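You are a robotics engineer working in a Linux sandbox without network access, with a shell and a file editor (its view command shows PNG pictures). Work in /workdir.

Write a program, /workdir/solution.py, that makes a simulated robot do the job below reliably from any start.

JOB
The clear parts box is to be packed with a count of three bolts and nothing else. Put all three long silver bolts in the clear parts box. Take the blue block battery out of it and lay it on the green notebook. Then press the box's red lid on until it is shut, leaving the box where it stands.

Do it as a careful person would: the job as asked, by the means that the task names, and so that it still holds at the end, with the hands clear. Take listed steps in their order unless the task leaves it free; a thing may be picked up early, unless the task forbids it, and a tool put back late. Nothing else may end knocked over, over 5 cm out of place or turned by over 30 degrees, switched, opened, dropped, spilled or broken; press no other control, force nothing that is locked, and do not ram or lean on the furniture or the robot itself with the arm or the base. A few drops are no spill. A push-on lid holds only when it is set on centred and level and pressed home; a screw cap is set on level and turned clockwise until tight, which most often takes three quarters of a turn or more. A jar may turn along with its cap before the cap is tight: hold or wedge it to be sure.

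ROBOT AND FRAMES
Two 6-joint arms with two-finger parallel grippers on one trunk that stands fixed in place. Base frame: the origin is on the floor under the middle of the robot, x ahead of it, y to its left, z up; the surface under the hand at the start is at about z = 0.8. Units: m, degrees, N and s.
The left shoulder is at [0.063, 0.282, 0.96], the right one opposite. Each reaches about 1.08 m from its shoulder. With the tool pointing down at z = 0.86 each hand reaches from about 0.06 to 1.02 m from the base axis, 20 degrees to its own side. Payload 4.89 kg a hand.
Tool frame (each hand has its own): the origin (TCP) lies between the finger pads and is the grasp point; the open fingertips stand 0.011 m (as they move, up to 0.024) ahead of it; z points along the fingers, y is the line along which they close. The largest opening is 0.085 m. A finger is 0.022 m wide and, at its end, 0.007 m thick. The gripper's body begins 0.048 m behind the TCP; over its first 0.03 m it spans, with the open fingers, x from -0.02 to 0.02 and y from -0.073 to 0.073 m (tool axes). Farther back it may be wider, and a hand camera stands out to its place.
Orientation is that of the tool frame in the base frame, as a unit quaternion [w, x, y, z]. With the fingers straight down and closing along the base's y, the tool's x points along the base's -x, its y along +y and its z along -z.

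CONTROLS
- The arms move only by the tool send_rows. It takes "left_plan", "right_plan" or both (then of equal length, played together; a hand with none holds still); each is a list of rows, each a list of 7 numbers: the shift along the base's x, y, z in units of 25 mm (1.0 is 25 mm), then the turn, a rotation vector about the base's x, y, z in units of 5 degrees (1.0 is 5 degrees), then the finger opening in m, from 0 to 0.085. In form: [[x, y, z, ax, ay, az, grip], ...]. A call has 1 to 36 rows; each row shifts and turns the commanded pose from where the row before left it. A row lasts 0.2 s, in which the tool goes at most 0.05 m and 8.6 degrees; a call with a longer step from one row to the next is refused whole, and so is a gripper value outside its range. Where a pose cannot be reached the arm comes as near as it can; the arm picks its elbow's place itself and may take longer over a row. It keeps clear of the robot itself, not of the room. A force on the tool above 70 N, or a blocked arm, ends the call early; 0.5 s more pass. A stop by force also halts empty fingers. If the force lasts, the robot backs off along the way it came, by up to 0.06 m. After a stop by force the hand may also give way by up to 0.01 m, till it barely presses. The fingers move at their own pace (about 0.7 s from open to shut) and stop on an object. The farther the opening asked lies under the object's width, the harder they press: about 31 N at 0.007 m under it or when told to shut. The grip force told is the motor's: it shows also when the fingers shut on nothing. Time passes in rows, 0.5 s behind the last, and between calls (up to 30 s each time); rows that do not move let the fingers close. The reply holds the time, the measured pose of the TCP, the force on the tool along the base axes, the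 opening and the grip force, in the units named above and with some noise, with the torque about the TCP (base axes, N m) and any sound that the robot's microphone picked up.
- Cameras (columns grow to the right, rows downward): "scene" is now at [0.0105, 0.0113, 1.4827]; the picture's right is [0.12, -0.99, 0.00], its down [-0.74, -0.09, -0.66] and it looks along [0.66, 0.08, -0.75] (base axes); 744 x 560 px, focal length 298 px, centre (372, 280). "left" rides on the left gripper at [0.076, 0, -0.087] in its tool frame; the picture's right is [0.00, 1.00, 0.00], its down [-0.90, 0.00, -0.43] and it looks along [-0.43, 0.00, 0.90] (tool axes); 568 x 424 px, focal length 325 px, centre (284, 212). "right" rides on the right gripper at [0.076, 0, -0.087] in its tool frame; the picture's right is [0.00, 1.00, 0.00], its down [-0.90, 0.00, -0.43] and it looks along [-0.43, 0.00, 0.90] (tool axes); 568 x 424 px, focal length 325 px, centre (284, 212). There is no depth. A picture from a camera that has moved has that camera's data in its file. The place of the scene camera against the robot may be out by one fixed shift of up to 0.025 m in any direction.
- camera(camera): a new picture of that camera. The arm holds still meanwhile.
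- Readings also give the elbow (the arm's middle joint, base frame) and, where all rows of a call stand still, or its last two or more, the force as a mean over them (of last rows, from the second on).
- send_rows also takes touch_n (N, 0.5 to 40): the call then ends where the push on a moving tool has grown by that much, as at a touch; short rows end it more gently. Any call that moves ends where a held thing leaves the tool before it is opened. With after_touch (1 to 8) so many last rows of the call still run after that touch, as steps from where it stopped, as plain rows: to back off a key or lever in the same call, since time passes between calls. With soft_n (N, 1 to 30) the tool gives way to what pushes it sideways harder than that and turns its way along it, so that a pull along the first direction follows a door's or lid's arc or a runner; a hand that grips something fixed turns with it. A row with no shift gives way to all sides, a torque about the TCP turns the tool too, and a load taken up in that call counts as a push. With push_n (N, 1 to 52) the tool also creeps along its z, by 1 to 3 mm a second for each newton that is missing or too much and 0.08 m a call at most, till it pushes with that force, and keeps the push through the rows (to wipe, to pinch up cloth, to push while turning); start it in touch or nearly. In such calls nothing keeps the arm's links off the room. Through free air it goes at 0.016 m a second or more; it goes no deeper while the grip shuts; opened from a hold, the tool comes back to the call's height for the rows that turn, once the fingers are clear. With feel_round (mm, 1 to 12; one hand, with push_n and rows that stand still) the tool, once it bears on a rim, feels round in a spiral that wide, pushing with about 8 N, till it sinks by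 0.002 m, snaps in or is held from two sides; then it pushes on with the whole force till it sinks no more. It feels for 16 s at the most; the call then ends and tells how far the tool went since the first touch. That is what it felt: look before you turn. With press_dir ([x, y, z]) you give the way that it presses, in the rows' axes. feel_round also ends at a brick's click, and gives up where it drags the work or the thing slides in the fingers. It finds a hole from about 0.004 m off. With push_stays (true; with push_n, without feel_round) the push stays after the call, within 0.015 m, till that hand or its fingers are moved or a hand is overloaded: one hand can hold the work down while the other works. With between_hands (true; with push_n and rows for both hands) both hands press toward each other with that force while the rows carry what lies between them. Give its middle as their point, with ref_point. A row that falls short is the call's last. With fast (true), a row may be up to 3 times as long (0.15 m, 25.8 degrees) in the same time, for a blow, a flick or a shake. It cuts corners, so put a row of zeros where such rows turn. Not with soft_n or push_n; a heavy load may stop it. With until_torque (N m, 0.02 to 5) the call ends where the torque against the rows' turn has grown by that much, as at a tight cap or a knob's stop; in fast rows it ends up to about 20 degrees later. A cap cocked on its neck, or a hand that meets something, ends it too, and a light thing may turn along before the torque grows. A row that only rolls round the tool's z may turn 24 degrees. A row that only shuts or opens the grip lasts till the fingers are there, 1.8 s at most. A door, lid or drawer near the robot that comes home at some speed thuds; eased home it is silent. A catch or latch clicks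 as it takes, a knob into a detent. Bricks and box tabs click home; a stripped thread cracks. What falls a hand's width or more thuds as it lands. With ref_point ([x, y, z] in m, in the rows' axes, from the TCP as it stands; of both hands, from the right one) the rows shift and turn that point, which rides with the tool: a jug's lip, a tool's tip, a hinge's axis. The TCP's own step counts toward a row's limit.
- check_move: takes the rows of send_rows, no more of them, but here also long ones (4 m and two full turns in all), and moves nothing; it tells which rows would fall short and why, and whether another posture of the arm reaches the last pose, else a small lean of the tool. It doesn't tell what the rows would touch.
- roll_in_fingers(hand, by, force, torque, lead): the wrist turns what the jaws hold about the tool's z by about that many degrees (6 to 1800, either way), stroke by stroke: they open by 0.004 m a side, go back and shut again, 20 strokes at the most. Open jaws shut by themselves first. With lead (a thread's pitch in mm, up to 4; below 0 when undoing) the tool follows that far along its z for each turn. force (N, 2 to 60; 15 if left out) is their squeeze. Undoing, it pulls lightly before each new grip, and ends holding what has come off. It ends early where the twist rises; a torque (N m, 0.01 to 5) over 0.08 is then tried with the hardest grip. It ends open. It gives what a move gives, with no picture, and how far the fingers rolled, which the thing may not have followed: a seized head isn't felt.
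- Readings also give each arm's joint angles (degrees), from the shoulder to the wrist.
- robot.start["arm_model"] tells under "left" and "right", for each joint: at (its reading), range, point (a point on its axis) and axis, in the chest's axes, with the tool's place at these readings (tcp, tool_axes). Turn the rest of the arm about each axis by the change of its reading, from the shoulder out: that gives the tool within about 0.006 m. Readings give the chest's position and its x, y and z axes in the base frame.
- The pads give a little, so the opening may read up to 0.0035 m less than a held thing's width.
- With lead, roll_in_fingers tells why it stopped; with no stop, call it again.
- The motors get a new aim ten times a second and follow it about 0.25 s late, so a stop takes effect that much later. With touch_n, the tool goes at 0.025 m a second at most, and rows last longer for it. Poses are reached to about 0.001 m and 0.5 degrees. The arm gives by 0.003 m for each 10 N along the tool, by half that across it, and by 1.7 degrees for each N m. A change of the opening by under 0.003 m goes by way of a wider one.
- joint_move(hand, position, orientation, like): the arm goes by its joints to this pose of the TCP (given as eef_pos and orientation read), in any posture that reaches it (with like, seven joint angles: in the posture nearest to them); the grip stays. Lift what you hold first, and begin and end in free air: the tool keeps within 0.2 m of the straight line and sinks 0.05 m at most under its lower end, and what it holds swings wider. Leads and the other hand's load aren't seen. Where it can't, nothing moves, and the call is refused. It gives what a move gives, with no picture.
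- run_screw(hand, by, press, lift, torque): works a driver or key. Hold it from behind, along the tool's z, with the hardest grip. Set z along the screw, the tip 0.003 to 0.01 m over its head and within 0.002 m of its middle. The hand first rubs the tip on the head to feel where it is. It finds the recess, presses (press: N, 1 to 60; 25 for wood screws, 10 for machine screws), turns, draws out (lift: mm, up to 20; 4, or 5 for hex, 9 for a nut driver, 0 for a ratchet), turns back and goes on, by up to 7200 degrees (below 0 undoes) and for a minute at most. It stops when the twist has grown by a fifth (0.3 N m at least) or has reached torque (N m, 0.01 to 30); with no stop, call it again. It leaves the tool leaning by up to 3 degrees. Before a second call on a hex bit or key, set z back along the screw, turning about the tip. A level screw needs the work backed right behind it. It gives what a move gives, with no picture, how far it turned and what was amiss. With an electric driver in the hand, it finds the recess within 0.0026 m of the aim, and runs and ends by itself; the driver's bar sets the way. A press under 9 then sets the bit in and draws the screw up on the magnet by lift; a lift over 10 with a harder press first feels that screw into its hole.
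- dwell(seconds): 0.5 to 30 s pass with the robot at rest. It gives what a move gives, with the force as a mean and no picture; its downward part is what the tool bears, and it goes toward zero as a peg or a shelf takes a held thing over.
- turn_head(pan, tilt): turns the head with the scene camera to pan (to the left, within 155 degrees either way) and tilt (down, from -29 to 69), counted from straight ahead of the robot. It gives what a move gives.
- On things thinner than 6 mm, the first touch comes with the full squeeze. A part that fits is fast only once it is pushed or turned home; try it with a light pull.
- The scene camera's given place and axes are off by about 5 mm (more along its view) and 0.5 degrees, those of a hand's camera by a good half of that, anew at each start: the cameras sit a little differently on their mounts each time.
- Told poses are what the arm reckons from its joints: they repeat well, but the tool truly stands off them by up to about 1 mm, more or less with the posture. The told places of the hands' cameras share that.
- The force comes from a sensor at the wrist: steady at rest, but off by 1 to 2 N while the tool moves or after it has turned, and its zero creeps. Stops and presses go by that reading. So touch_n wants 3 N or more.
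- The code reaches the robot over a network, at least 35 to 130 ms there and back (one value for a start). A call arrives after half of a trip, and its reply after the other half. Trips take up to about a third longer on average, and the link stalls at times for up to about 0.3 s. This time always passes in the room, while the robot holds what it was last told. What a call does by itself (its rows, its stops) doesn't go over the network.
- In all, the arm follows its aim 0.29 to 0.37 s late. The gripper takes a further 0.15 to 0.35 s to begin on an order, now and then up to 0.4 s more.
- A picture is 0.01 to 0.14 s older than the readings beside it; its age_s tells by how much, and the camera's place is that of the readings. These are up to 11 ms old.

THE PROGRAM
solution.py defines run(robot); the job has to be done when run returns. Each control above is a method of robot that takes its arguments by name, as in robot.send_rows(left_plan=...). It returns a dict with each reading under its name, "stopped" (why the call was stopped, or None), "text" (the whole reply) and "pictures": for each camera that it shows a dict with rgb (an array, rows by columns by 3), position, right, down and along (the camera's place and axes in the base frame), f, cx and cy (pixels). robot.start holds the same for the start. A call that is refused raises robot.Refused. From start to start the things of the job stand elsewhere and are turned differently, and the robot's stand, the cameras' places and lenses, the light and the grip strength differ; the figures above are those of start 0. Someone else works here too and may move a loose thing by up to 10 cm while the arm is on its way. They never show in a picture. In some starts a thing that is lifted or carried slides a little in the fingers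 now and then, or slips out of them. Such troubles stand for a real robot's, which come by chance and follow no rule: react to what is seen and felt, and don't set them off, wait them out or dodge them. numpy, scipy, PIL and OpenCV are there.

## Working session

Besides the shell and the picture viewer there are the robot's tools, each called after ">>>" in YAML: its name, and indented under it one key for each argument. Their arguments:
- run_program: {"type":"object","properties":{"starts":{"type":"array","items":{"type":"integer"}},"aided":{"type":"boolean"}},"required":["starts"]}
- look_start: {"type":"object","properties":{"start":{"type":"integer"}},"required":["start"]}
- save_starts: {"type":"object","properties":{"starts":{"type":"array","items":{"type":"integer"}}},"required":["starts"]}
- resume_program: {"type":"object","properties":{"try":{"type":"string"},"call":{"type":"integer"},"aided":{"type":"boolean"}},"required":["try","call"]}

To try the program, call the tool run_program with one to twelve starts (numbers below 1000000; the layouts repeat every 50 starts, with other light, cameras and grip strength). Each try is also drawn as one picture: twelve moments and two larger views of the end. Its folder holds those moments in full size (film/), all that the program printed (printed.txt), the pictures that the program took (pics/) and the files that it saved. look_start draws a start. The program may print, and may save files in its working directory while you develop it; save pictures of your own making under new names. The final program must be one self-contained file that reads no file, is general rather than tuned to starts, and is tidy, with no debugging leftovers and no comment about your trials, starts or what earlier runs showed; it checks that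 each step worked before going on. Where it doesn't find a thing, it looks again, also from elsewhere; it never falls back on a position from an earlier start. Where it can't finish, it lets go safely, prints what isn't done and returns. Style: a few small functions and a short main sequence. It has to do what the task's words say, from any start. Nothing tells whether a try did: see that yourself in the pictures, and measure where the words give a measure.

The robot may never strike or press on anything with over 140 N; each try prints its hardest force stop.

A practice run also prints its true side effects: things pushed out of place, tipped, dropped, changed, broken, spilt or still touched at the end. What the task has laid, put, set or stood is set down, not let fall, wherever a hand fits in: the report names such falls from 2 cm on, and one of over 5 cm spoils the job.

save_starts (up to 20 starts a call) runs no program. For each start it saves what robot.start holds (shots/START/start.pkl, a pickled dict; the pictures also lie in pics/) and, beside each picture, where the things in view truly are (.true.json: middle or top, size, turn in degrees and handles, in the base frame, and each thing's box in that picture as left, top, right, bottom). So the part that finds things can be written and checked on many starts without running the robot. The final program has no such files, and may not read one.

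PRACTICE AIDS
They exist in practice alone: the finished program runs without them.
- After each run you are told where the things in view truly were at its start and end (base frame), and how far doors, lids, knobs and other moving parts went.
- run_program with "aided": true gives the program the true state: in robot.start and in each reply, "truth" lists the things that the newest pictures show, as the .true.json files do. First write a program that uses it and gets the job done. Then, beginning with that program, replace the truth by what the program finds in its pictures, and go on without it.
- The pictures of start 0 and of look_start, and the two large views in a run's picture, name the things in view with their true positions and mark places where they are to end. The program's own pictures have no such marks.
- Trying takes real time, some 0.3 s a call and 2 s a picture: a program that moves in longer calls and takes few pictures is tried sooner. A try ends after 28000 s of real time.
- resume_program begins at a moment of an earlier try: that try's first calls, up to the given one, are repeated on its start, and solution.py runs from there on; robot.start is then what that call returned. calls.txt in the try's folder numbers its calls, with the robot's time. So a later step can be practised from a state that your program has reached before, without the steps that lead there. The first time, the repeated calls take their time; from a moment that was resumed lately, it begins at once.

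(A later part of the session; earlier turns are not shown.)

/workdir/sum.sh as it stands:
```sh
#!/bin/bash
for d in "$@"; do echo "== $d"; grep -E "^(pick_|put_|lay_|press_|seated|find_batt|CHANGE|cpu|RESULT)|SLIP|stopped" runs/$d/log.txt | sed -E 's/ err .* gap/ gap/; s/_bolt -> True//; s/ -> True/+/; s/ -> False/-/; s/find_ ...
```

>>> run_program:
  starts: [103,117,112,109,118]
  aided: true

```text
start 103: the program ran to its end; ended at 409 s after 414 calls; force stops 0; side effects: none; picture: runs/043_start103/film.png
truly, at the start (base frame, m): long bolt middle [0.712, 0.001, 0.817], turned 136.0 degrees; clear parts box middle [0.976, 0.156, 0.83], turned -135.0 degrees; long bolt middle [0.784, -0.069, 0.817], turned 136.0 degrees; long bolt middle [0.768, 0.058, 0.817], turned 136.0 degrees; block battery middle [0.951, 0.131, 0.828], turned -135.0 degrees; notebook middle [0.777, -0.006, 0.806], turned -134.0 degrees; hand brush middle [0.568, -0.133, 0.818], turned -132.0 degrees; lid middle [0.689, -0.18, 0.818], turned -135.0 degrees; pliers middle [0.744, -0.291, 0.808], turned -143.0 degrees
truly, at the end (base frame, m): long bolt middle [0.931, 0.133, 0.807], turned 51.0 degrees; clear parts box middle [0.976, 0.156, 0.83], turned -135.0 degrees; long bolt middle [0.988, 0.173, 0.807], turned 133.0 degrees; long bolt middle [0.98, 0.172, 0.806], turned -43.0 degrees; block battery middle [0.951, 0.131, 0.828], turned -135.0 degrees; notebook middle [0.778, -0.006, 0.806], turned -134.0 degrees; hex key middle [1.085, 0.053, 0.802], turned -125.0 degrees; spare servo middle [1.032, -0.049, 0.821], turned -150.0 degrees; spare servo middle [1.11, -0.049, 0.821], turned -110.0 degrees; cross screwdriver middle [0.895, -0.145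, 0.815], turned -131.0 degrees; burnt out servo middle [1.085, -0.131, 0.82], turned -127.0 degrees; controller board middle [1.262, 0.035, 0.807], turned -133.0 degrees; breadboard middle [1.246, -0.031, 0.804], turned -129.0 degrees
truly, parts that move: fan rotor turns from 0 (shut) to 360 (open) degrees: 0 at the start, 0 to 0 on the way, 0 at the end; top tool cabinet drawer slides from 0 (shut) to 315 (open) mm: 0 at the start, 0 to 0 on the way, 0 at the end; upper arm link turns from 15 (shut) to 165 (open) degrees: 42.8 at the start, 42.8 to 42.8 on the way, 42.8 at the end

start 117: the program ran to its end; ended at 353 s after 333 calls; force stops 0; side effects: none; picture: runs/043_start117/film.png
truly, at the start (base frame, m): long bolt middle [0.765, 0.11, 0.817], turned -32.0 degrees; clear parts box middle [0.905, 0.226, 0.83], turned -135.0 degrees; long bolt middle [0.68, 0.163, 0.817], turned -32.0 degrees; long bolt middle [0.722, 0.042, 0.817], turned -32.0 degrees; block battery middle [0.88, 0.202, 0.828], turned -135.0 degrees; notebook middle [0.7, 0.103, 0.806], turned 58.0 degrees; hand brush middle [0.498, -0.063, 0.818], turned -132.0 degrees; lid middle [0.619, -0.11, 0.818], turned -135.0 degrees; pliers middle [0.673, -0.221, 0.808], turned -143.0 degrees
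truly, at the end (base frame, m): long bolt middle [0.893, 0.228, 0.807], turned -70.0 degrees; clear parts box middle [0.906, 0.226, 0.83], turned -135.0 degrees; long bolt middle [0.845, 0.223, 0.803], turned -119.0 degrees; long bolt middle [0.921, 0.248, 0.807], turned -30.0 degrees; block battery middle [0.881, 0.201, 0.828], turned -135.0 degrees; notebook middle [0.7, 0.103, 0.806], turned 58.0 degrees; hex key middle [1.015, 0.124, 0.802], turned -125.0 degrees; spare servo middle [0.962, 0.021, 0.821], turned -150.0 degrees; spare servo middle [1.039, 0.021, 0.821], turned -110.0 degrees; cross screwdriver middle [0.824, -0.074, 0.815], turned -131.0 degrees; burnt out servo middle [1.015, -0.06, 0.82], turned -127.0 degrees; controller board middle [1.191, 0.105, 0.807], turned -133.0 degrees; breadboard middle [1.175, 0.039, 0.804], turned -129.0 degrees
truly, parts that move: fan rotor turns from 0 (shut) to 360 (open) degrees: 0 at the start, 0 to 0 on the way, 0 at the end; top tool cabinet drawer slides from 0 (shut) to 315 (open) mm: 0 at the start, 0 to 0 on the way, 0 at the end; upper arm link turns from 15 (shut) to 165 (open) degrees: 42.8 at the start, 42.8 to 42.8 on the way, 42.8 at the end; board socket slides from 0 (shut) to 0 (open) mm: -0 at the start, -0 to -0 on the way, -0 at the end

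start 112: the program ran to its end; ended at 477 s after 373 calls; force stops 0; side effects: none; picture: runs/043_start112/film.png
truly, at the start (base frame, m): long bolt middle [0.749, -0.08, 0.817], turned -141.0 degrees; clear parts box middle [0.94, 0.12, 0.83], turned -135.0 degrees; long bolt middle [0.698, -0.018, 0.817], turned -141.0 degrees; block battery middle [0.916, 0.095, 0.828], turned -135.0 degrees; notebook middle [0.763, -0.016, 0.806], turned -50.0 degrees; hand brush middle [0.533, -0.169, 0.818], turned -132.0 degrees; lid middle [0.654, -0.216, 0.818], turned -135.0 degrees; pliers middle [0.709, -0.327, 0.808], turned -143.0 degrees
truly, at the end (base frame, m): long bolt middle [0.964, 0.135, 0.809], turned 160.0 degrees; clear parts box middle [0.965, 0.125, 0.83], turned -128.0 degrees; long bolt middle [0.959, 0.133, 0.806], turned -47.0 degrees; long bolt middle [0.965, 0.144, 0.807], turned 151.0 degrees; block battery middle [0.942, 0.097, 0.828], turned -129.0 degrees; notebook middle [0.765, -0.016, 0.806], turned -50.0 degrees; hex key middle [1.05, 0.018, 0.802], turned -125.0 degrees; spare servo middle [0.997, -0.085, 0.821], turned -150.0 degrees; spare servo middle [1.075, -0.085, 0.821], turned -110.0 degrees; cross screwdriver middle [0.859, -0.18, 0.815], turned -131.0 degrees; controller board middle [1.227, -0.001, 0.807], turned -133.0 degrees; burnt out servo middle [1.05, -0.166, 0.82], turned -127.0 degrees; breadboard middle [1.21, -0.067, 0.804], turned -129.0 degrees
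truly, parts that move: fan rotor turns from 0 (shut) to 360 (open) degrees: 0 at the start, 0 to 0 on the way, 0 at the end; top tool cabinet drawer slides from 0 (shut) to 315 (open) mm: 0 at the start, 0 to 0 on the way, 0 at the end; upper arm link turns from 15 (shut) to 165 (open) degrees: 42.8 at the start, 42.8 to 42.8 on the way, 42.8 at the end

start 109: the program ran to its end; ended at 720 s after 513 calls; force stops 0; side effects: none; picture: runs/043_start109/film.png
truly, at the start (base frame, m): long bolt middle [0.653, -0.047, 0.817], turned -147.0 degrees; clear parts box middle [0.87, 0.12, 0.83], turned -135.0 degrees; long bolt middle [0.736, 0.008, 0.817], turned -147.0 degrees; long bolt middle [0.609, 0.02, 0.817], turned -147.0 degrees; block battery middle [0.845, 0.095, 0.828], turned -135.0 degrees; notebook middle [0.674, 0.015, 0.806], turned -57.0 degrees; lid middle [0.583, -0.216, 0.818], turned -135.0 degrees; hand brush middle [0.462, -0.169, 0.818], turned -132.0 degrees; pliers middle [0.638, -0.327, 0.808], turned -143.0 degrees; cross screwdriver middle [0.788, -0.18, 0.815], turned -131.0 degrees; black fan lead middle [0.801, -0.369, 0.802]; insulating tape middle [0.643, -0.502, 0.809], turned -135.0 degrees
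truly, at the end (base frame, m): long bolt middle [0.839, 0.116, 0.807], turned -121.0 degrees; clear parts box middle [0.87, 0.12, 0.83], turned -135.0 degrees; long bolt middle [0.871, 0.127, 0.807], turned -53.0 degrees; long bolt middle [0.885, 0.14, 0.807], turned 108.0 degrees; block battery middle [0.845, 0.096, 0.828], turned -135.0 degrees; notebook middle [0.669, 0.008, 0.806], turned -59.0 degrees; hex key middle [0.979, 0.018, 0.802], turned -125.0 degrees; spare servo middle [0.926, -0.085, 0.821], turned -150.0 degrees; spare servo middle [1.004, -0.085, 0.821], turned -110.0 degrees; cross screwdriver middle [0.788, -0.18, 0.815], turned -131.0 degrees; burnt out servo middle [0.979, -0.166, 0.82], turned -127.0 degrees; insulating tape middle [0.643, -0.502, 0.809], turned -135.0 degrees; controller board middle [1.156, -0.001, 0.807], turned -133.0 degrees; breadboard middle [1.14, -0.067, 0.804], turned -129.0 degrees
truly, parts that move: fan rotor turns from 0 (shut) to 360 (open) degrees: 0 at the start, 0 to 0 on the way, 0 at the end; top tool cabinet drawer slides from 0 (shut) to 315 (open) mm: 0 at the start, 0 to 0 on the way, 0 at the end; upper arm link turns from 15 (shut) to 165 (open) degrees: 42.8 at the start, 42.8 to 42.8 on the way, 42.8 at the end; board socket slides from 0 (shut) to 0 (open) mm: -0 at the start, -0 to -0 on the way, -0 at the end; reset button slides from 0 (shut) to 1 (open) mm: -0 at the start, -0 to -0 on the way, -0 at the end; forearm link turns from 0 (shut) to 180 (open) degrees: 39 at the start, 39 to 39 on the way, 39 at the end

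start 118: the program ran to its end; ended at 599 s after 469 calls; force stops 0; side effects: none; picture: runs/043_start118/film.png
truly, at the start (base frame, m): long bolt middle [0.677, 0.109, 0.817], turned 136.0 degrees; clear parts box middle [0.905, 0.226, 0.83], turned -135.0 degrees; long bolt middle [0.749, 0.04, 0.817], turned 136.0 degrees; long bolt middle [0.732, 0.167, 0.817], turned 136.0 degrees; block battery middle [0.88, 0.202, 0.828], turned -135.0 degrees; notebook middle [0.742, 0.103, 0.806], turned -133.0 degrees; hand brush middle [0.498, -0.063, 0.818], turned -132.0 degrees; lid middle [0.619, -0.11, 0.818], turned -135.0 degrees; pliers middle [0.673, -0.221, 0.808], turned -143.0 degrees
truly, at the end (base frame, m): long bolt middle [0.919, 0.233, 0.806], turned 126.0 degrees; clear parts box middle [0.912, 0.226, 0.83], turned -132.0 degrees; long bolt middle [0.871, 0.203, 0.807], turned 65.0 degrees; long bolt middle [0.92, 0.244, 0.806], turned 134.0 degrees; block battery middle [0.888, 0.2, 0.828], turned -132.0 degrees; notebook middle [0.74, 0.099, 0.806], turned -134.0 degrees; hex key middle [1.015, 0.124, 0.802], turned -125.0 degrees; spare servo middle [0.962, 0.021, 0.821], turned -150.0 degrees; spare servo middle [1.039, 0.021, 0.821], turned -110.0 degrees; square usb plug middle [1.157, 0.151, 0.809], turned -133.0 degrees; cross screwdriver middle [0.824, -0.074, 0.815], turned -131.0 degrees; burnt out servo middle [1.015, -0.06, 0.82], turned -127.0 degrees; controller board middle [1.191, 0.105, 0.807], turned -133.0 degrees; breadboard middle [1.175, 0.039, 0.804], turned -129.0 degrees
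truly, parts that move: fan rotor turns from 0 (shut) to 360 (open) degrees: 0 at the start, 0 to 0 on the way, 0 at the end; top tool cabinet drawer slides from 0 (shut) to 315 (open) mm: 0 at the start, 0 to 0 on the way, 0 at the end; upper arm link turns from 15 (shut) to 165 (open) degrees: 42.8 at the start, 42.8 to 42.8 on the way, 42.8 at the end; board socket slides from 0 (shut) to 0 (open) mm: -0 at the start, -0 to -0 on the way, -0 at the end
```

```bash
cd /workdir && ./sum.sh 043_start{103,117,112,109,118} | sed 's/pick;RESULT drop;/d/g'; python miss.py 043_start{103,117,112,109,118}
```

```text
== 043_start103
standing;dF36;pick_bolt-;F0;dF0;dF0;dF0;pick_bolt-;F0;dF95;dF1;pick_bolt-;F0;dF3;pick;put;T353;pick;put;T201;cpu 32 shots 62;
== 043_start117
standing;dF0;dF25;dF0;dF0;dF0;dF246;dF139;pick;put;T323;cpu 32 shots 64;
== 043_start112
standing;dF0;dF0;dF0;pick_bolt-;F0;dF0;dF0;dF71;  grip 0.0000 -> 0.0 F [-0.  0.  1.] stopped in row 1 (left hand): the held thing left the tool; the;pick_bolt-;F35;dF136;pick_bolt-;F0;pick;put;T264;pick_bolt-;F37;pick_bolt-;F0;pick;put;T269;pick_bolt-;F280;pick;put;T90;cpu 25 shots 61;
== 043_start109
standing;pick_bolt-;F0;dF0;dF0;dF2;dF0;pick;F0;dF0;dF0;pick_bolt-;F23;pick_bolt-;F4;pick_bolt-;F0;pick_bolt-;F0;dF132;pick_bolt-;F0;pick_bolt-;F0;pick;F0;pick;put;T286;pick_bolt-;F2;pick_bolt-;F0;pick_bolt-;F0;pick;put;T340;cpu 45 shots 93;
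== 043_start118
standing;dF0;pick_bolt-;F0;dF0;pick;F0;pick_bolt-;F0;dF80;pick_bolt-;F0;dF138;dF1;dF3;pick_bolt-;F0;pick;F41;dF0;pick_bolt-;F1;pick;put;T377;pick_bolt-;F14;pick;put;T183;cpu 40 shots 79;
```

View /workdir/o.png

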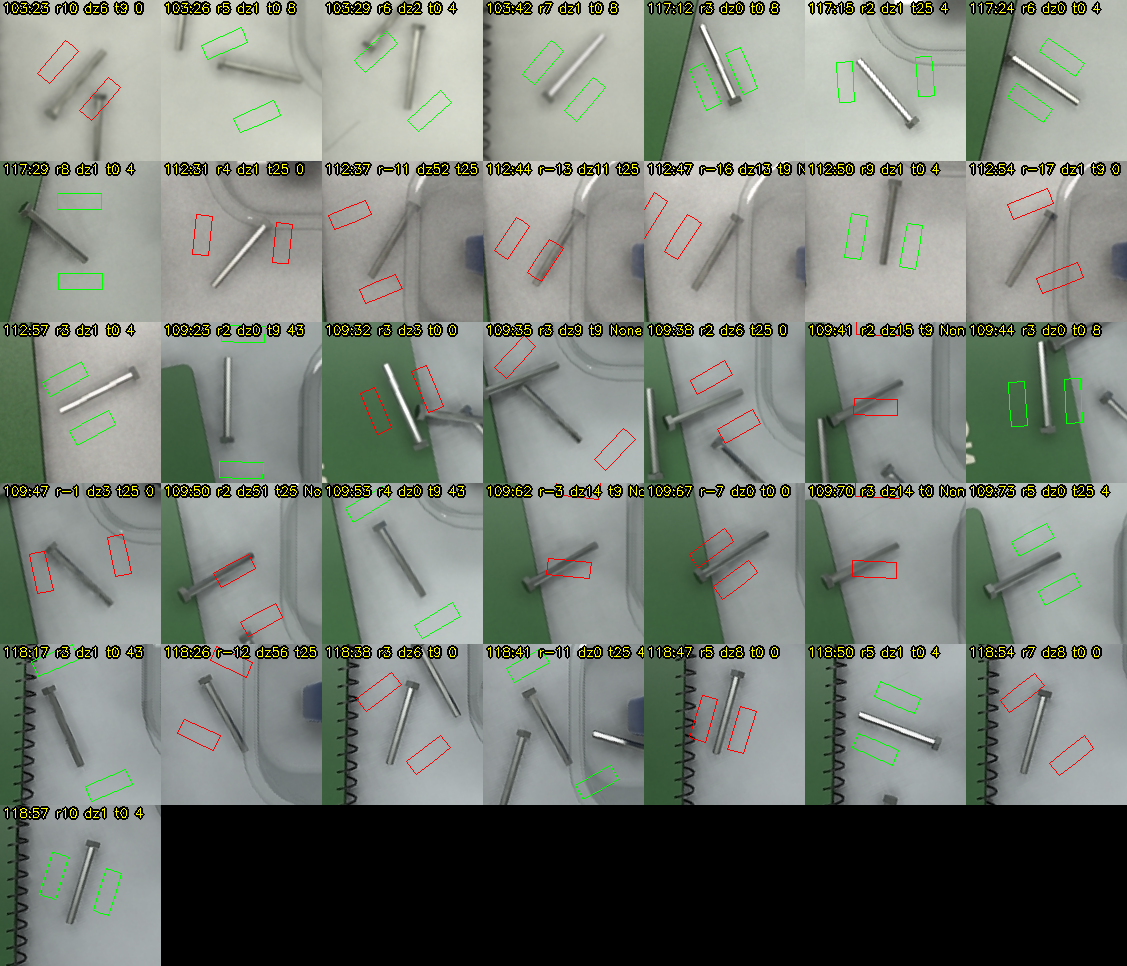

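```bash
cd /workdir && wc -l core.py && sed -n 1,400p core.py
```

```text
771 core.py
"""Pack three bolts into the clear parts box, lay its battery on the notebook and press its lid shut.

Poses are 4 x 4 frames in the base frame. The left hand works; the right one stands aside.
"""
from itertools import product

import cv2
import numpy as np
from numpy.linalg import inv, norm
from scipy import ndimage
from scipy.optimize import least_squares
from scipy.spatial.transform import Rotation

TABLE = 0.8
TRAVEL = TABLE + 0.11  # height of the TCP at which the fingers clear the box
OPEN = 0.085
BOLTS = 3
# Each body is a stack of rounded rectangles from the bottom up: length, width, corner radius, height.
BODIES = {
    "box": [(0.14, 0.07, 0.018, 0), (0.1625, 0.0908, 0.0265, 0.0595)],
    "box's hollow": [(0.132, 0.062, 0.026, 0), (0.154, 0.082, 0.034, 0.0595)],
    "lid": [(0.1698, 0.0978, 0.03, 0.01), (0.1698, 0.0978, 0.03, 0.0235), (0.1668, 0.0948, 0.0285, 0.027)],
    "notebook": [(0.15, 0.21, 0.002, 0.013)],
    "standing battery": [(0.026, 0.0175, 0.002, 0), (0.026, 0.0175, 0.002, 0.044)],
    "flat battery": [(0.044, 0.026, 0.002, 0), (0.044, 0.026, 0.002, 0.0175)],
    "edgewise battery": [(0.044, 0.0175, 0.002, 0), (0.044, 0.0175, 0.002, 0.026)],
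}
COLOURS = {"lid": (1, -1, 0), "notebook": (-1, 2, -1), "battery": (-1, 0, 1)}
BOX_FLOOR, RIM = 0.004, 0.0603
LID_RESTING = 0.0425  # height of the lid's tabs over the table when it is set on; pressed home it is 2 mm lower
# What a fit may change: x, y, z (mm), yaw, pitch, roll (degrees) of the thing, then of the camera on its mount.
ON_TABLE, ANY_POSE, MOUNT = [0, 1, 3], [0, 1, 2, 3, 4, 5], [6, 7, 8, 9, 10, 11]
STIFFNESS = np.repeat([0.05, 0.1, 0.5, 10], 3)


class Trouble(Exception):
    """A step cannot be finished."""


# Geometry

def pose(xyz=(0, 0, 0), yaw=0, pitch=0, roll=0):
    frame = np.eye(4)
    frame[:3, :3] = Rotation.from_euler("ZYX", [yaw, pitch, roll], degrees=True).as_matrix()
    frame[:3, 3] = xyz
    return frame


def tool(xyz, heading=0, lean=0):
    """A hand pointing down with its camera opposite the heading; lean swings the fingertips toward the heading."""
    return pose(xyz, heading, 180 - lean)


def raised(frame, by):
    return pose((0, 0, by)) @ frame


def drawn_back(grip):
    return grip @ pose((0, 0, -0.065))


def place(frame, points):
    return np.asarray(points) @ frame[:3, :3].T + frame[:3, 3]


def apart(a, b):
    return norm((a - b)[:2, 3])


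def yaw_of(frame, near=0):
    """The direction of the frame's x axis, or its reverse if that is closer to near."""
    return (np.degrees(np.arctan2(frame[1, 0], frame[0, 0])) - near + 90) % 180 - 90 + near


def tilt_of(frame):
    return np.degrees(np.arccos(min(abs(frame[2, 2]), 1)))


def outward(frame):
    """The same symmetric thing with its x axis pointing away from the robot."""
    return frame if frame[:2, 0] @ frame[:2, 3] > 0 else frame @ pose(yaw=180)


def heading_and_tilt(frame):
    """A hand's orientation in terms that can be interpolated without winding the wrist past its stop."""
    turn = Rotation.from_matrix(frame[:3, :3] * [-1, 1, -1])
    heading = (2 * np.degrees(np.arctan2(*turn.as_quat()[2:])) + 200) % 360 - 200
    return np.r_[heading, (turn * Rotation.from_euler("z", -heading, degrees=True)).as_rotvec(degrees=True)]


def corners(body):
    angles = np.radians(np.add.outer([0, 90, 180, 270], np.linspace(0.01, 89.99, 7)).ravel())
    ways = np.c_[np.cos(angles), np.sin(angles)]
    return np.vstack([np.c_[np.sign(ways) * [length / 2 - radius, width / 2 - radius] + ways * radius, [z] * len(ways)]
                      for length, width, radius, z in body])


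def beside(things, name, points, body=None):
    """How far points lie outside a thing's side wall (negative within it)."""
    x, y, z = place(inv(things[name]), points).T
    *sizes, heights = np.transpose(BODIES[body or name])
    length, width, radius = (np.interp(z, heights, size) for size in sizes)
    over = np.array([abs(x) - length / 2, abs(y) - width / 2]) + radius
    return norm(np.maximum(over, 0), axis=0) + np.minimum(over.max(0), 0) - radius


def top(things, name):
    return things[name][2, 3] + BODIES[name][-1][3]


def grounded(things, frame):
    """The frame moved down onto the surface under it."""
    for name in ("lid", "notebook"):
        if beside(things, name, frame[:3, 3]) < 0:
            return raised(frame, top(things, name) - frame[2, 3])
    return raised(frame, TABLE + BOX_FLOOR * (beside(things, "box", frame[:3, 3]) < 0) - frame[2, 3])


def fingertips(opening):
    """The middle between the fingertips in the tool frame."""
    return pose((0, 0, np.interp(opening, [0, 0.02, 0.045, 0.065, OPEN], [0.024, 0.0236, 0.0215, 0.0175, 0.011])))


def pressing(point, heading=0, lean=16):
    """A hand that leans back for reach and bears on a point with the edge of its shut fingertips."""
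    return tool(point, heading, lean) @ pose((-0.011, 0, 0)) @ inv(fingertips(0))


def finger(opening, side):
    """Points on one finger and its links, in the tool frame."""
    back = np.linspace(0, 0.1, 21)
    half = np.interp(back, [0.03, 0.042, 0.085, 0.09], [0.011, 0.02, 0.02, 0.038])
    outer = np.interp(back, [0.02, 0.037, 0.048, 0.087], [*(opening / 2 + np.array([0.008, 0.016, 0.031])), 0.068])
    points = [np.c_[x * half, side * (opening / 2 + y * (outer - opening / 2)), -back]
              for x, y in product((-1, 0, 1), (0, 0.5, 1))]
    return place(fingertips(opening), np.vstack(points))


def fingers(grip, opening):
    return place(grip, np.vstack([finger(opening, side) for side in (-1, 1)]))


def room(things, grip, opening):
    """The least distance between the fingers and the things that stand around a grip."""
    points, gaps = fingers(grip, opening), [1]
    for name in ("box", "notebook", "lid"):
        side, above = beside(things, name, points), points[:, 2] - top(things, name)
        if name == "box" and beside(things, name, (grip @ fingertips(opening))[:3, 3]) < 0:
            side = -beside(things, name, points, "box's hollow")
        if above.min() < -0.003:
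            gaps.append(np.maximum(side, above).min())
    return min(gaps)


# Seeing

class Picture:
    def __init__(self, shot, mount=np.eye(4)):
        self.rgb = np.float32(shot["rgb"])
        self.told = pose(shot["position"])
        self.told[:3, :3] = np.c_[shot["right"], shot["down"], shot["along"]]
        self.frame = self.told @ mount
        self.focal, self.middle = shot["f"], np.array([shot["cx"], shot["cy"]]) - 0.5
        pale = self.rgb.min(2)
        self.white = np.median(self.rgb[pale >= np.percentile(pale, 85)], axis=0)

    def project(self, points, shift=np.eye(4)):
        seen = place(inv(self.frame @ shift), points)
        return self.middle + self.focal * seen[..., :2] / np.maximum(seen[..., 2:], 0.01)

    def sample(self, pixels):
        """Colours at a grid of pixels; NaN where the picture shows nothing."""
        return cv2.remap(self.rgb, np.float32(pixels), None, cv2.INTER_LINEAR, borderValue=[np.nan] * 3)

    def flat(self, plane, half, cell):
        """A true-to-scale view of a square on a plane, and the place of each of its cells."""
        steps = np.arange(-round(half / cell), round(half / cell) + 1) * cell
        points = place(plane, np.dstack(np.meshgrid(steps, steps, 0)))
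        return self.sample(self.project(points)), points

    def tint(self, colours, name):
        """A value that is higher on the thing than around it. The clear box only dims a pale ground."""
        if name == "box":
            return np.where((colours > 0.5 * self.white).all(-1), -colours.sum(-1), np.nan)
        return np.maximum(colours @ np.float32(COLOURS[name.split()[-1]]), 0)


def match(picture, name, guess, half, cell):
    """Slide and turn a thing's outline around a guess: the share of it that lies on edges at best, and where."""
    shape = corners(BODIES[name])
    plane = pose((*guess[:2, 3], place(guess, shape)[:, 2].max()))
    size = int(1.6 * norm(shape, axis=1).max() / cell)
    view, points = picture.flat(plane, half + size * cell, cell)
    down, right = np.nan_to_num(np.gradient(cv2.GaussianBlur(picture.tint(view, name), (3, 3), 1)))
    steep = np.hypot(down, right) + 3
    flux = -np.gradient(down / steep, axis=0) - np.gradient(right / steep, axis=1)
    eye, best = place(inv(plane), picture.frame[:3, 3]), (0, guess)
    for yaw in range(0, 180, 5):
        turned = pose(yaw=yaw) @ inv(plane) @ guess
        rays = place(turned, shape) - eye
        outline = cv2.convexHull(np.int32(np.round((eye - rays * eye[2] / rays[:, 2:])[:, :2] / cell + size)))
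        kernel = cv2.fillConvexPoly(np.zeros((2 * size + 1,) * 2, np.float32), outline, 1 / cv2.arcLength(outline, True))
        _, score, _, (column, row) = cv2.minMaxLoc(cv2.filter2D(flux, -1, kernel)[size:-size, size:-size])
        if score > best[0]:
            best = score, pose(points[row + size, column + size]) @ turned
    return best


def best_match(picture, name, guesses, half, cell=0.004):
    return max((match(picture, name, guess, half, cell) for guess in guesses), key=lambda found: found[0])


def edges(picture, name, frame, reach):
    """Points on a thing's outline, their normals in the picture, the outermost edge along each, and how many show."""
    shape = corners(BODIES[name])
    pixels = picture.project(place(frame, shape))
    hull = cv2.convexHull(np.float32(pixels), returnPoints=False).ravel()
    hull = np.r_[hull, hull[0]]
    sides = np.diff(pixels[hull], axis=0)
    way = np.r_[0, np.cumsum(norm(sides, axis=1))]
    stations = np.linspace(0, way[-1], 240, endpoint=False)
    points = np.transpose([np.interp(stations, way, axis) for axis in shape[hull].T])
    normals = (sides[:, ::-1] * [1, -1] / np.diff(way)[:, None])[np.digitize(stations, way) - 1]
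    lines = picture.project(place(frame, points))[:, None] - normals[:, None] * np.arange(-reach, reach, 0.2)[:, None]
    rise = ndimage.gaussian_filter1d(picture.tint(picture.sample(lines), name), 4, order=1, truncate=2.5)
    shown = np.isfinite(rise[:, rise.shape[1] // 2])
    rise = np.nan_to_num(rise)
    peaks = (rise == ndimage.maximum_filter1d(rise, 11)) & (rise > np.maximum(0.4 * rise.max(1, keepdims=True), 0.8))
    found = shown & peaks.any(1)
    return points[found], normals[found], lines[found, peaks[found].argmax(1)], shown.sum()


def fit(pictures, name, frame, free, reaches=(16, 8, 4, 4)):
    """Pull a thing's outline onto the edges in the pictures: the share of it that then agrees, and its pose."""
    def changes(values):
        change = np.zeros(12)
        change[free] = values
        return [pose(part[:3] / 1000, *part[3:]) for part in (change[:6], change[6:])]

    def misfits(values):
        thing, camera = changes(values)
        errors = [np.sum((picture.project(place(frame @ thing, points), camera) - found) * normals, 1)
                  for picture, (points, normals, found, _) in zip(pictures, outlines)]
        return np.r_[values * STIFFNESS[free], np.arcsinh(np.concatenate(errors) * 4 / reach)]

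    for reach in reaches:
        outlines = [edges(picture, name, frame, reach) for picture in pictures]
        result = least_squares(misfits, np.zeros(len(free)), method="lm")
        thing, camera = changes(result.x)
        frame = frame @ thing
        for picture in pictures:
            picture.frame = picture.frame @ camera
    return np.sum(abs(result.fun[len(free):]) < 1.2) / sum(max(outline[3], 40) for outline in outlines), frame


def ridges(looks, axis):
    """From 0 to 1: how much each cell differs alike from both of its neighbours 4 cells away."""
    contrast = (looks - np.roll(looks, 4, axis)) * (looks - np.roll(looks, -4, axis))
    height = np.sqrt(np.maximum(contrast @ np.ones(3, np.float32), 0))
    return height / (height + 0.08)


def both_ways(values, distance, axis):
    return np.array([np.roll(values, distance, axis), np.roll(values, -distance, axis)])


def bolt_scores(view, white):
    """For a millimetre grid: how well a grey shank fits along the rows, and how much it all looks like a bolt."""
    hidden = cv2.dilate(np.float32(np.isnan(view[..., 0])), np.ones((9, 9)))
    view = np.log((np.nan_to_num(view) + 15) / (white + 15)) @ np.float32([[1 / 3] * 3, [2, -2, 0], [1.2, 1.2, -2.4]]).T
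    looks = cv2.blur(view, (5, 1))
    along, across = ridges(looks, 0), ridges(cv2.blur(view, (1, 2)), 1)
    silver = along * (looks[..., 0] > -1) * (np.hypot(looks[..., 1], looks[..., 2]) < 0.4) * (1 - hidden)
    shank = (cv2.erode(cv2.dilate(silver, np.ones((3, 1))), np.ones((1, 33))) + cv2.blur(silver, (43, 3))) / 2
    head = both_ways(cv2.dilate(cv2.blur(across, (3, 7)), np.ones((3, 7))), 19, 1).max(0)
    lines = cv2.erode(cv2.dilate(np.maximum(along, hidden), np.ones((3, 1))), np.ones((1, 11)))
    too_long = both_ways(cv2.dilate(lines, np.ones((13, 1))), 31, 1).max(0)
    bristles = both_ways(cv2.blur(lines, (33, 7)), 12, 0).mean(0)
    letters = 1.8 * cv2.blur(across, (29, 13))
    return shank, 0.7 * shank + 0.3 * head - 0.7 * np.max([too_long, bristles, letters], axis=0) ** 2


def find_bolts(picture, near, half):
    """Scores and poses of what looks like bolts within half of a place on the ground, the clearest first."""
    bars = []
    for yaw in range(0, 180, 4):
        view, points = picture.flat(raised(pose(near[:3, 3], yaw), 0.003), half + 0.04, 0.001)
        shank, score = bolt_scores(view, picture.white)
        peaks = (shank > 0.4) & (shank == cv2.dilate(shank, np.ones((5, 21))))
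        bars += zip(shank[peaks], cv2.dilate(score, np.ones((3, 9)))[peaks], (pose(at, yaw) for at in points[peaks]))
    distinct = []
    for _, score, bar in sorted(bars, key=lambda found: -found[0]):
        if all(norm(place(inv(other), bar[:3, 3]) / [0.03, 0.006, 1]) > 1 for _, other in distinct):
            distinct.append((score, bar))
    return sorted((found for found in distinct if apart(found[1], near) < half), key=lambda found: -found[0])


# Moving

class Hand:
    def __init__(self, robot, side):
        self.robot, self.side, self.reply = robot, side, robot.start
        self.opening, self.load, self.aloft = OPEN, None, True
        self.mount, self.misses = np.eye(4), []

    def frame(self):
        frame = pose(self.reply[self.side + "_eef_pos"])
        frame[:3, :3] = Rotation.from_quat(np.roll(self.reply[self.side + "_orientation"], -1)).as_matrix()
        return frame

    def gap(self):
        return self.reply[self.side + "_finger_gap"]

    def holds(self):
        return self.opening == 0 and self.gap() > 0.002

    def rows(self, goals, step, turn_step):
        rows = []
        for a, b in zip([self.frame(), *goals], goals):
            shift, first, last = b[:3, 3] - a[:3, 3], heading_and_tilt(a), heading_and_tilt(b)
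            count = int(max(norm(shift) / step, norm(last - first) / turn_step)) + 1
            way = np.linspace(first, last, count + 1)
            turns = Rotation.from_rotvec(way[:, 1:], degrees=True) * Rotation.from_euler("z", way[:, :1], degrees=True)
            rows += [np.r_[shift / count / 0.025, turn / 5, self.opening].tolist()
                     for turn in (turns[1:] * turns[:-1].inv()).as_rotvec(degrees=True)]
        return rows

    def reaches(self, goal):
        try:
            return "short" not in self.robot.check_move(**{self.side + "_plan": self.rows(self.way(goal), 1, 60)})["text"]
        except self.robot.Refused:
            return False

    def move(self, *goals, step=0.035, **options):
        """Go through the goals in straight lines; False if something stopped the hand."""
        rows, self.aloft = self.rows(goals, step, min(7, 400 * step)), "touch_n" not in options
        for first in range(0, len(rows), 36):
            self.reply = self.robot.send_rows(**{self.side + "_plan": rows[first:first + 36]}, **options)
            if self.reply["stopped"]:
                return False
        return norm((self.frame() - goals[-1])[:3, 3]) < 0.006

    def way(self, goal):
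        return [raised(end, TRAVEL - end[2, 3]) for end in (self.frame(), goal) if end[2, 3] < TRAVEL] + [goal]

    def travel(self, goal):
        return self.move(*self.way(goal))

    def hover(self, goal):
        return self.travel(raised(goal, max(TRAVEL - goal[2, 3], 0.04)))

    def feel(self, *goals, step=0.003, force=3):
        """Move gently; True if the hand touched something before the end."""
        return not self.move(*goals, step=step, touch_n=force)

    def grip(self, opening):
        self.opening = min(opening, OPEN)
        self.reply = self.robot.send_rows(**{self.side + "_plan": [[0] * 6 + [self.opening]]})
        return self.gap()

    def seize(self, name, grip, least):
        """Shut the fingers if they have come near the grip; False, and noted as a miss, if they hold too little."""
        if self.frame()[2, 3] < grip[2, 3] + 0.009 and self.grip(0) > least:
            self.load = name
            return True
        print(f"The fingers missed the {name}.")
        self.misses.append(grip)
        return False

    def let_go(self):
        """Set down what is still held in the air, open the fingers and draw back; True if the load had slipped."""
        if self.aloft and self.holds():
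            self.feel(raised(self.frame(), TABLE - self.frame()[2, 3]), step=0.005)
        slipped = self.load is not None and not self.holds()
        if slipped:
            print(f"The {self.load} slipped out of the fingers.")
        self.load = None
        self.grip(self.gap() + 0.008)
        self.hover(self.frame())
        return slipped

    def look(self, blanked=(-1, 1)):
        """A picture from the hand's camera, with the fingers on the given sides blanked out."""
        picture = Picture(self.robot.camera(camera=self.side)["pictures"][self.side], self.mount)
        for side in blanked:
            outline = cv2.convexHull(np.int32(picture.project(place(self.frame(), finger(self.gap(), side)))))
            for thickness in (cv2.FILLED, 12):
                cv2.drawContours(picture.rgb, [outline], 0, [np.nan] * 3, thickness)
        return picture

    def view(self, near, height, heading=135):
        """Look down at a place from a height over the table, as steeply and as near to the heading as the arm can."""
        for slant, turn in product((0, 20, 35), (0, -25, -60, 45, -100, 90, -140, 180)):
            camera = tool((*near[:2, 3], TABLE), heading + turn, slant) @ pose((0, 0, -height), pitch=15)
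            goal = camera @ pose((-0.076, 0, 0.087))
            if self.reaches(goal):
                self.opening = 0 if self.holds() else OPEN
                self.travel(goal)
                break
        return self.look()
```

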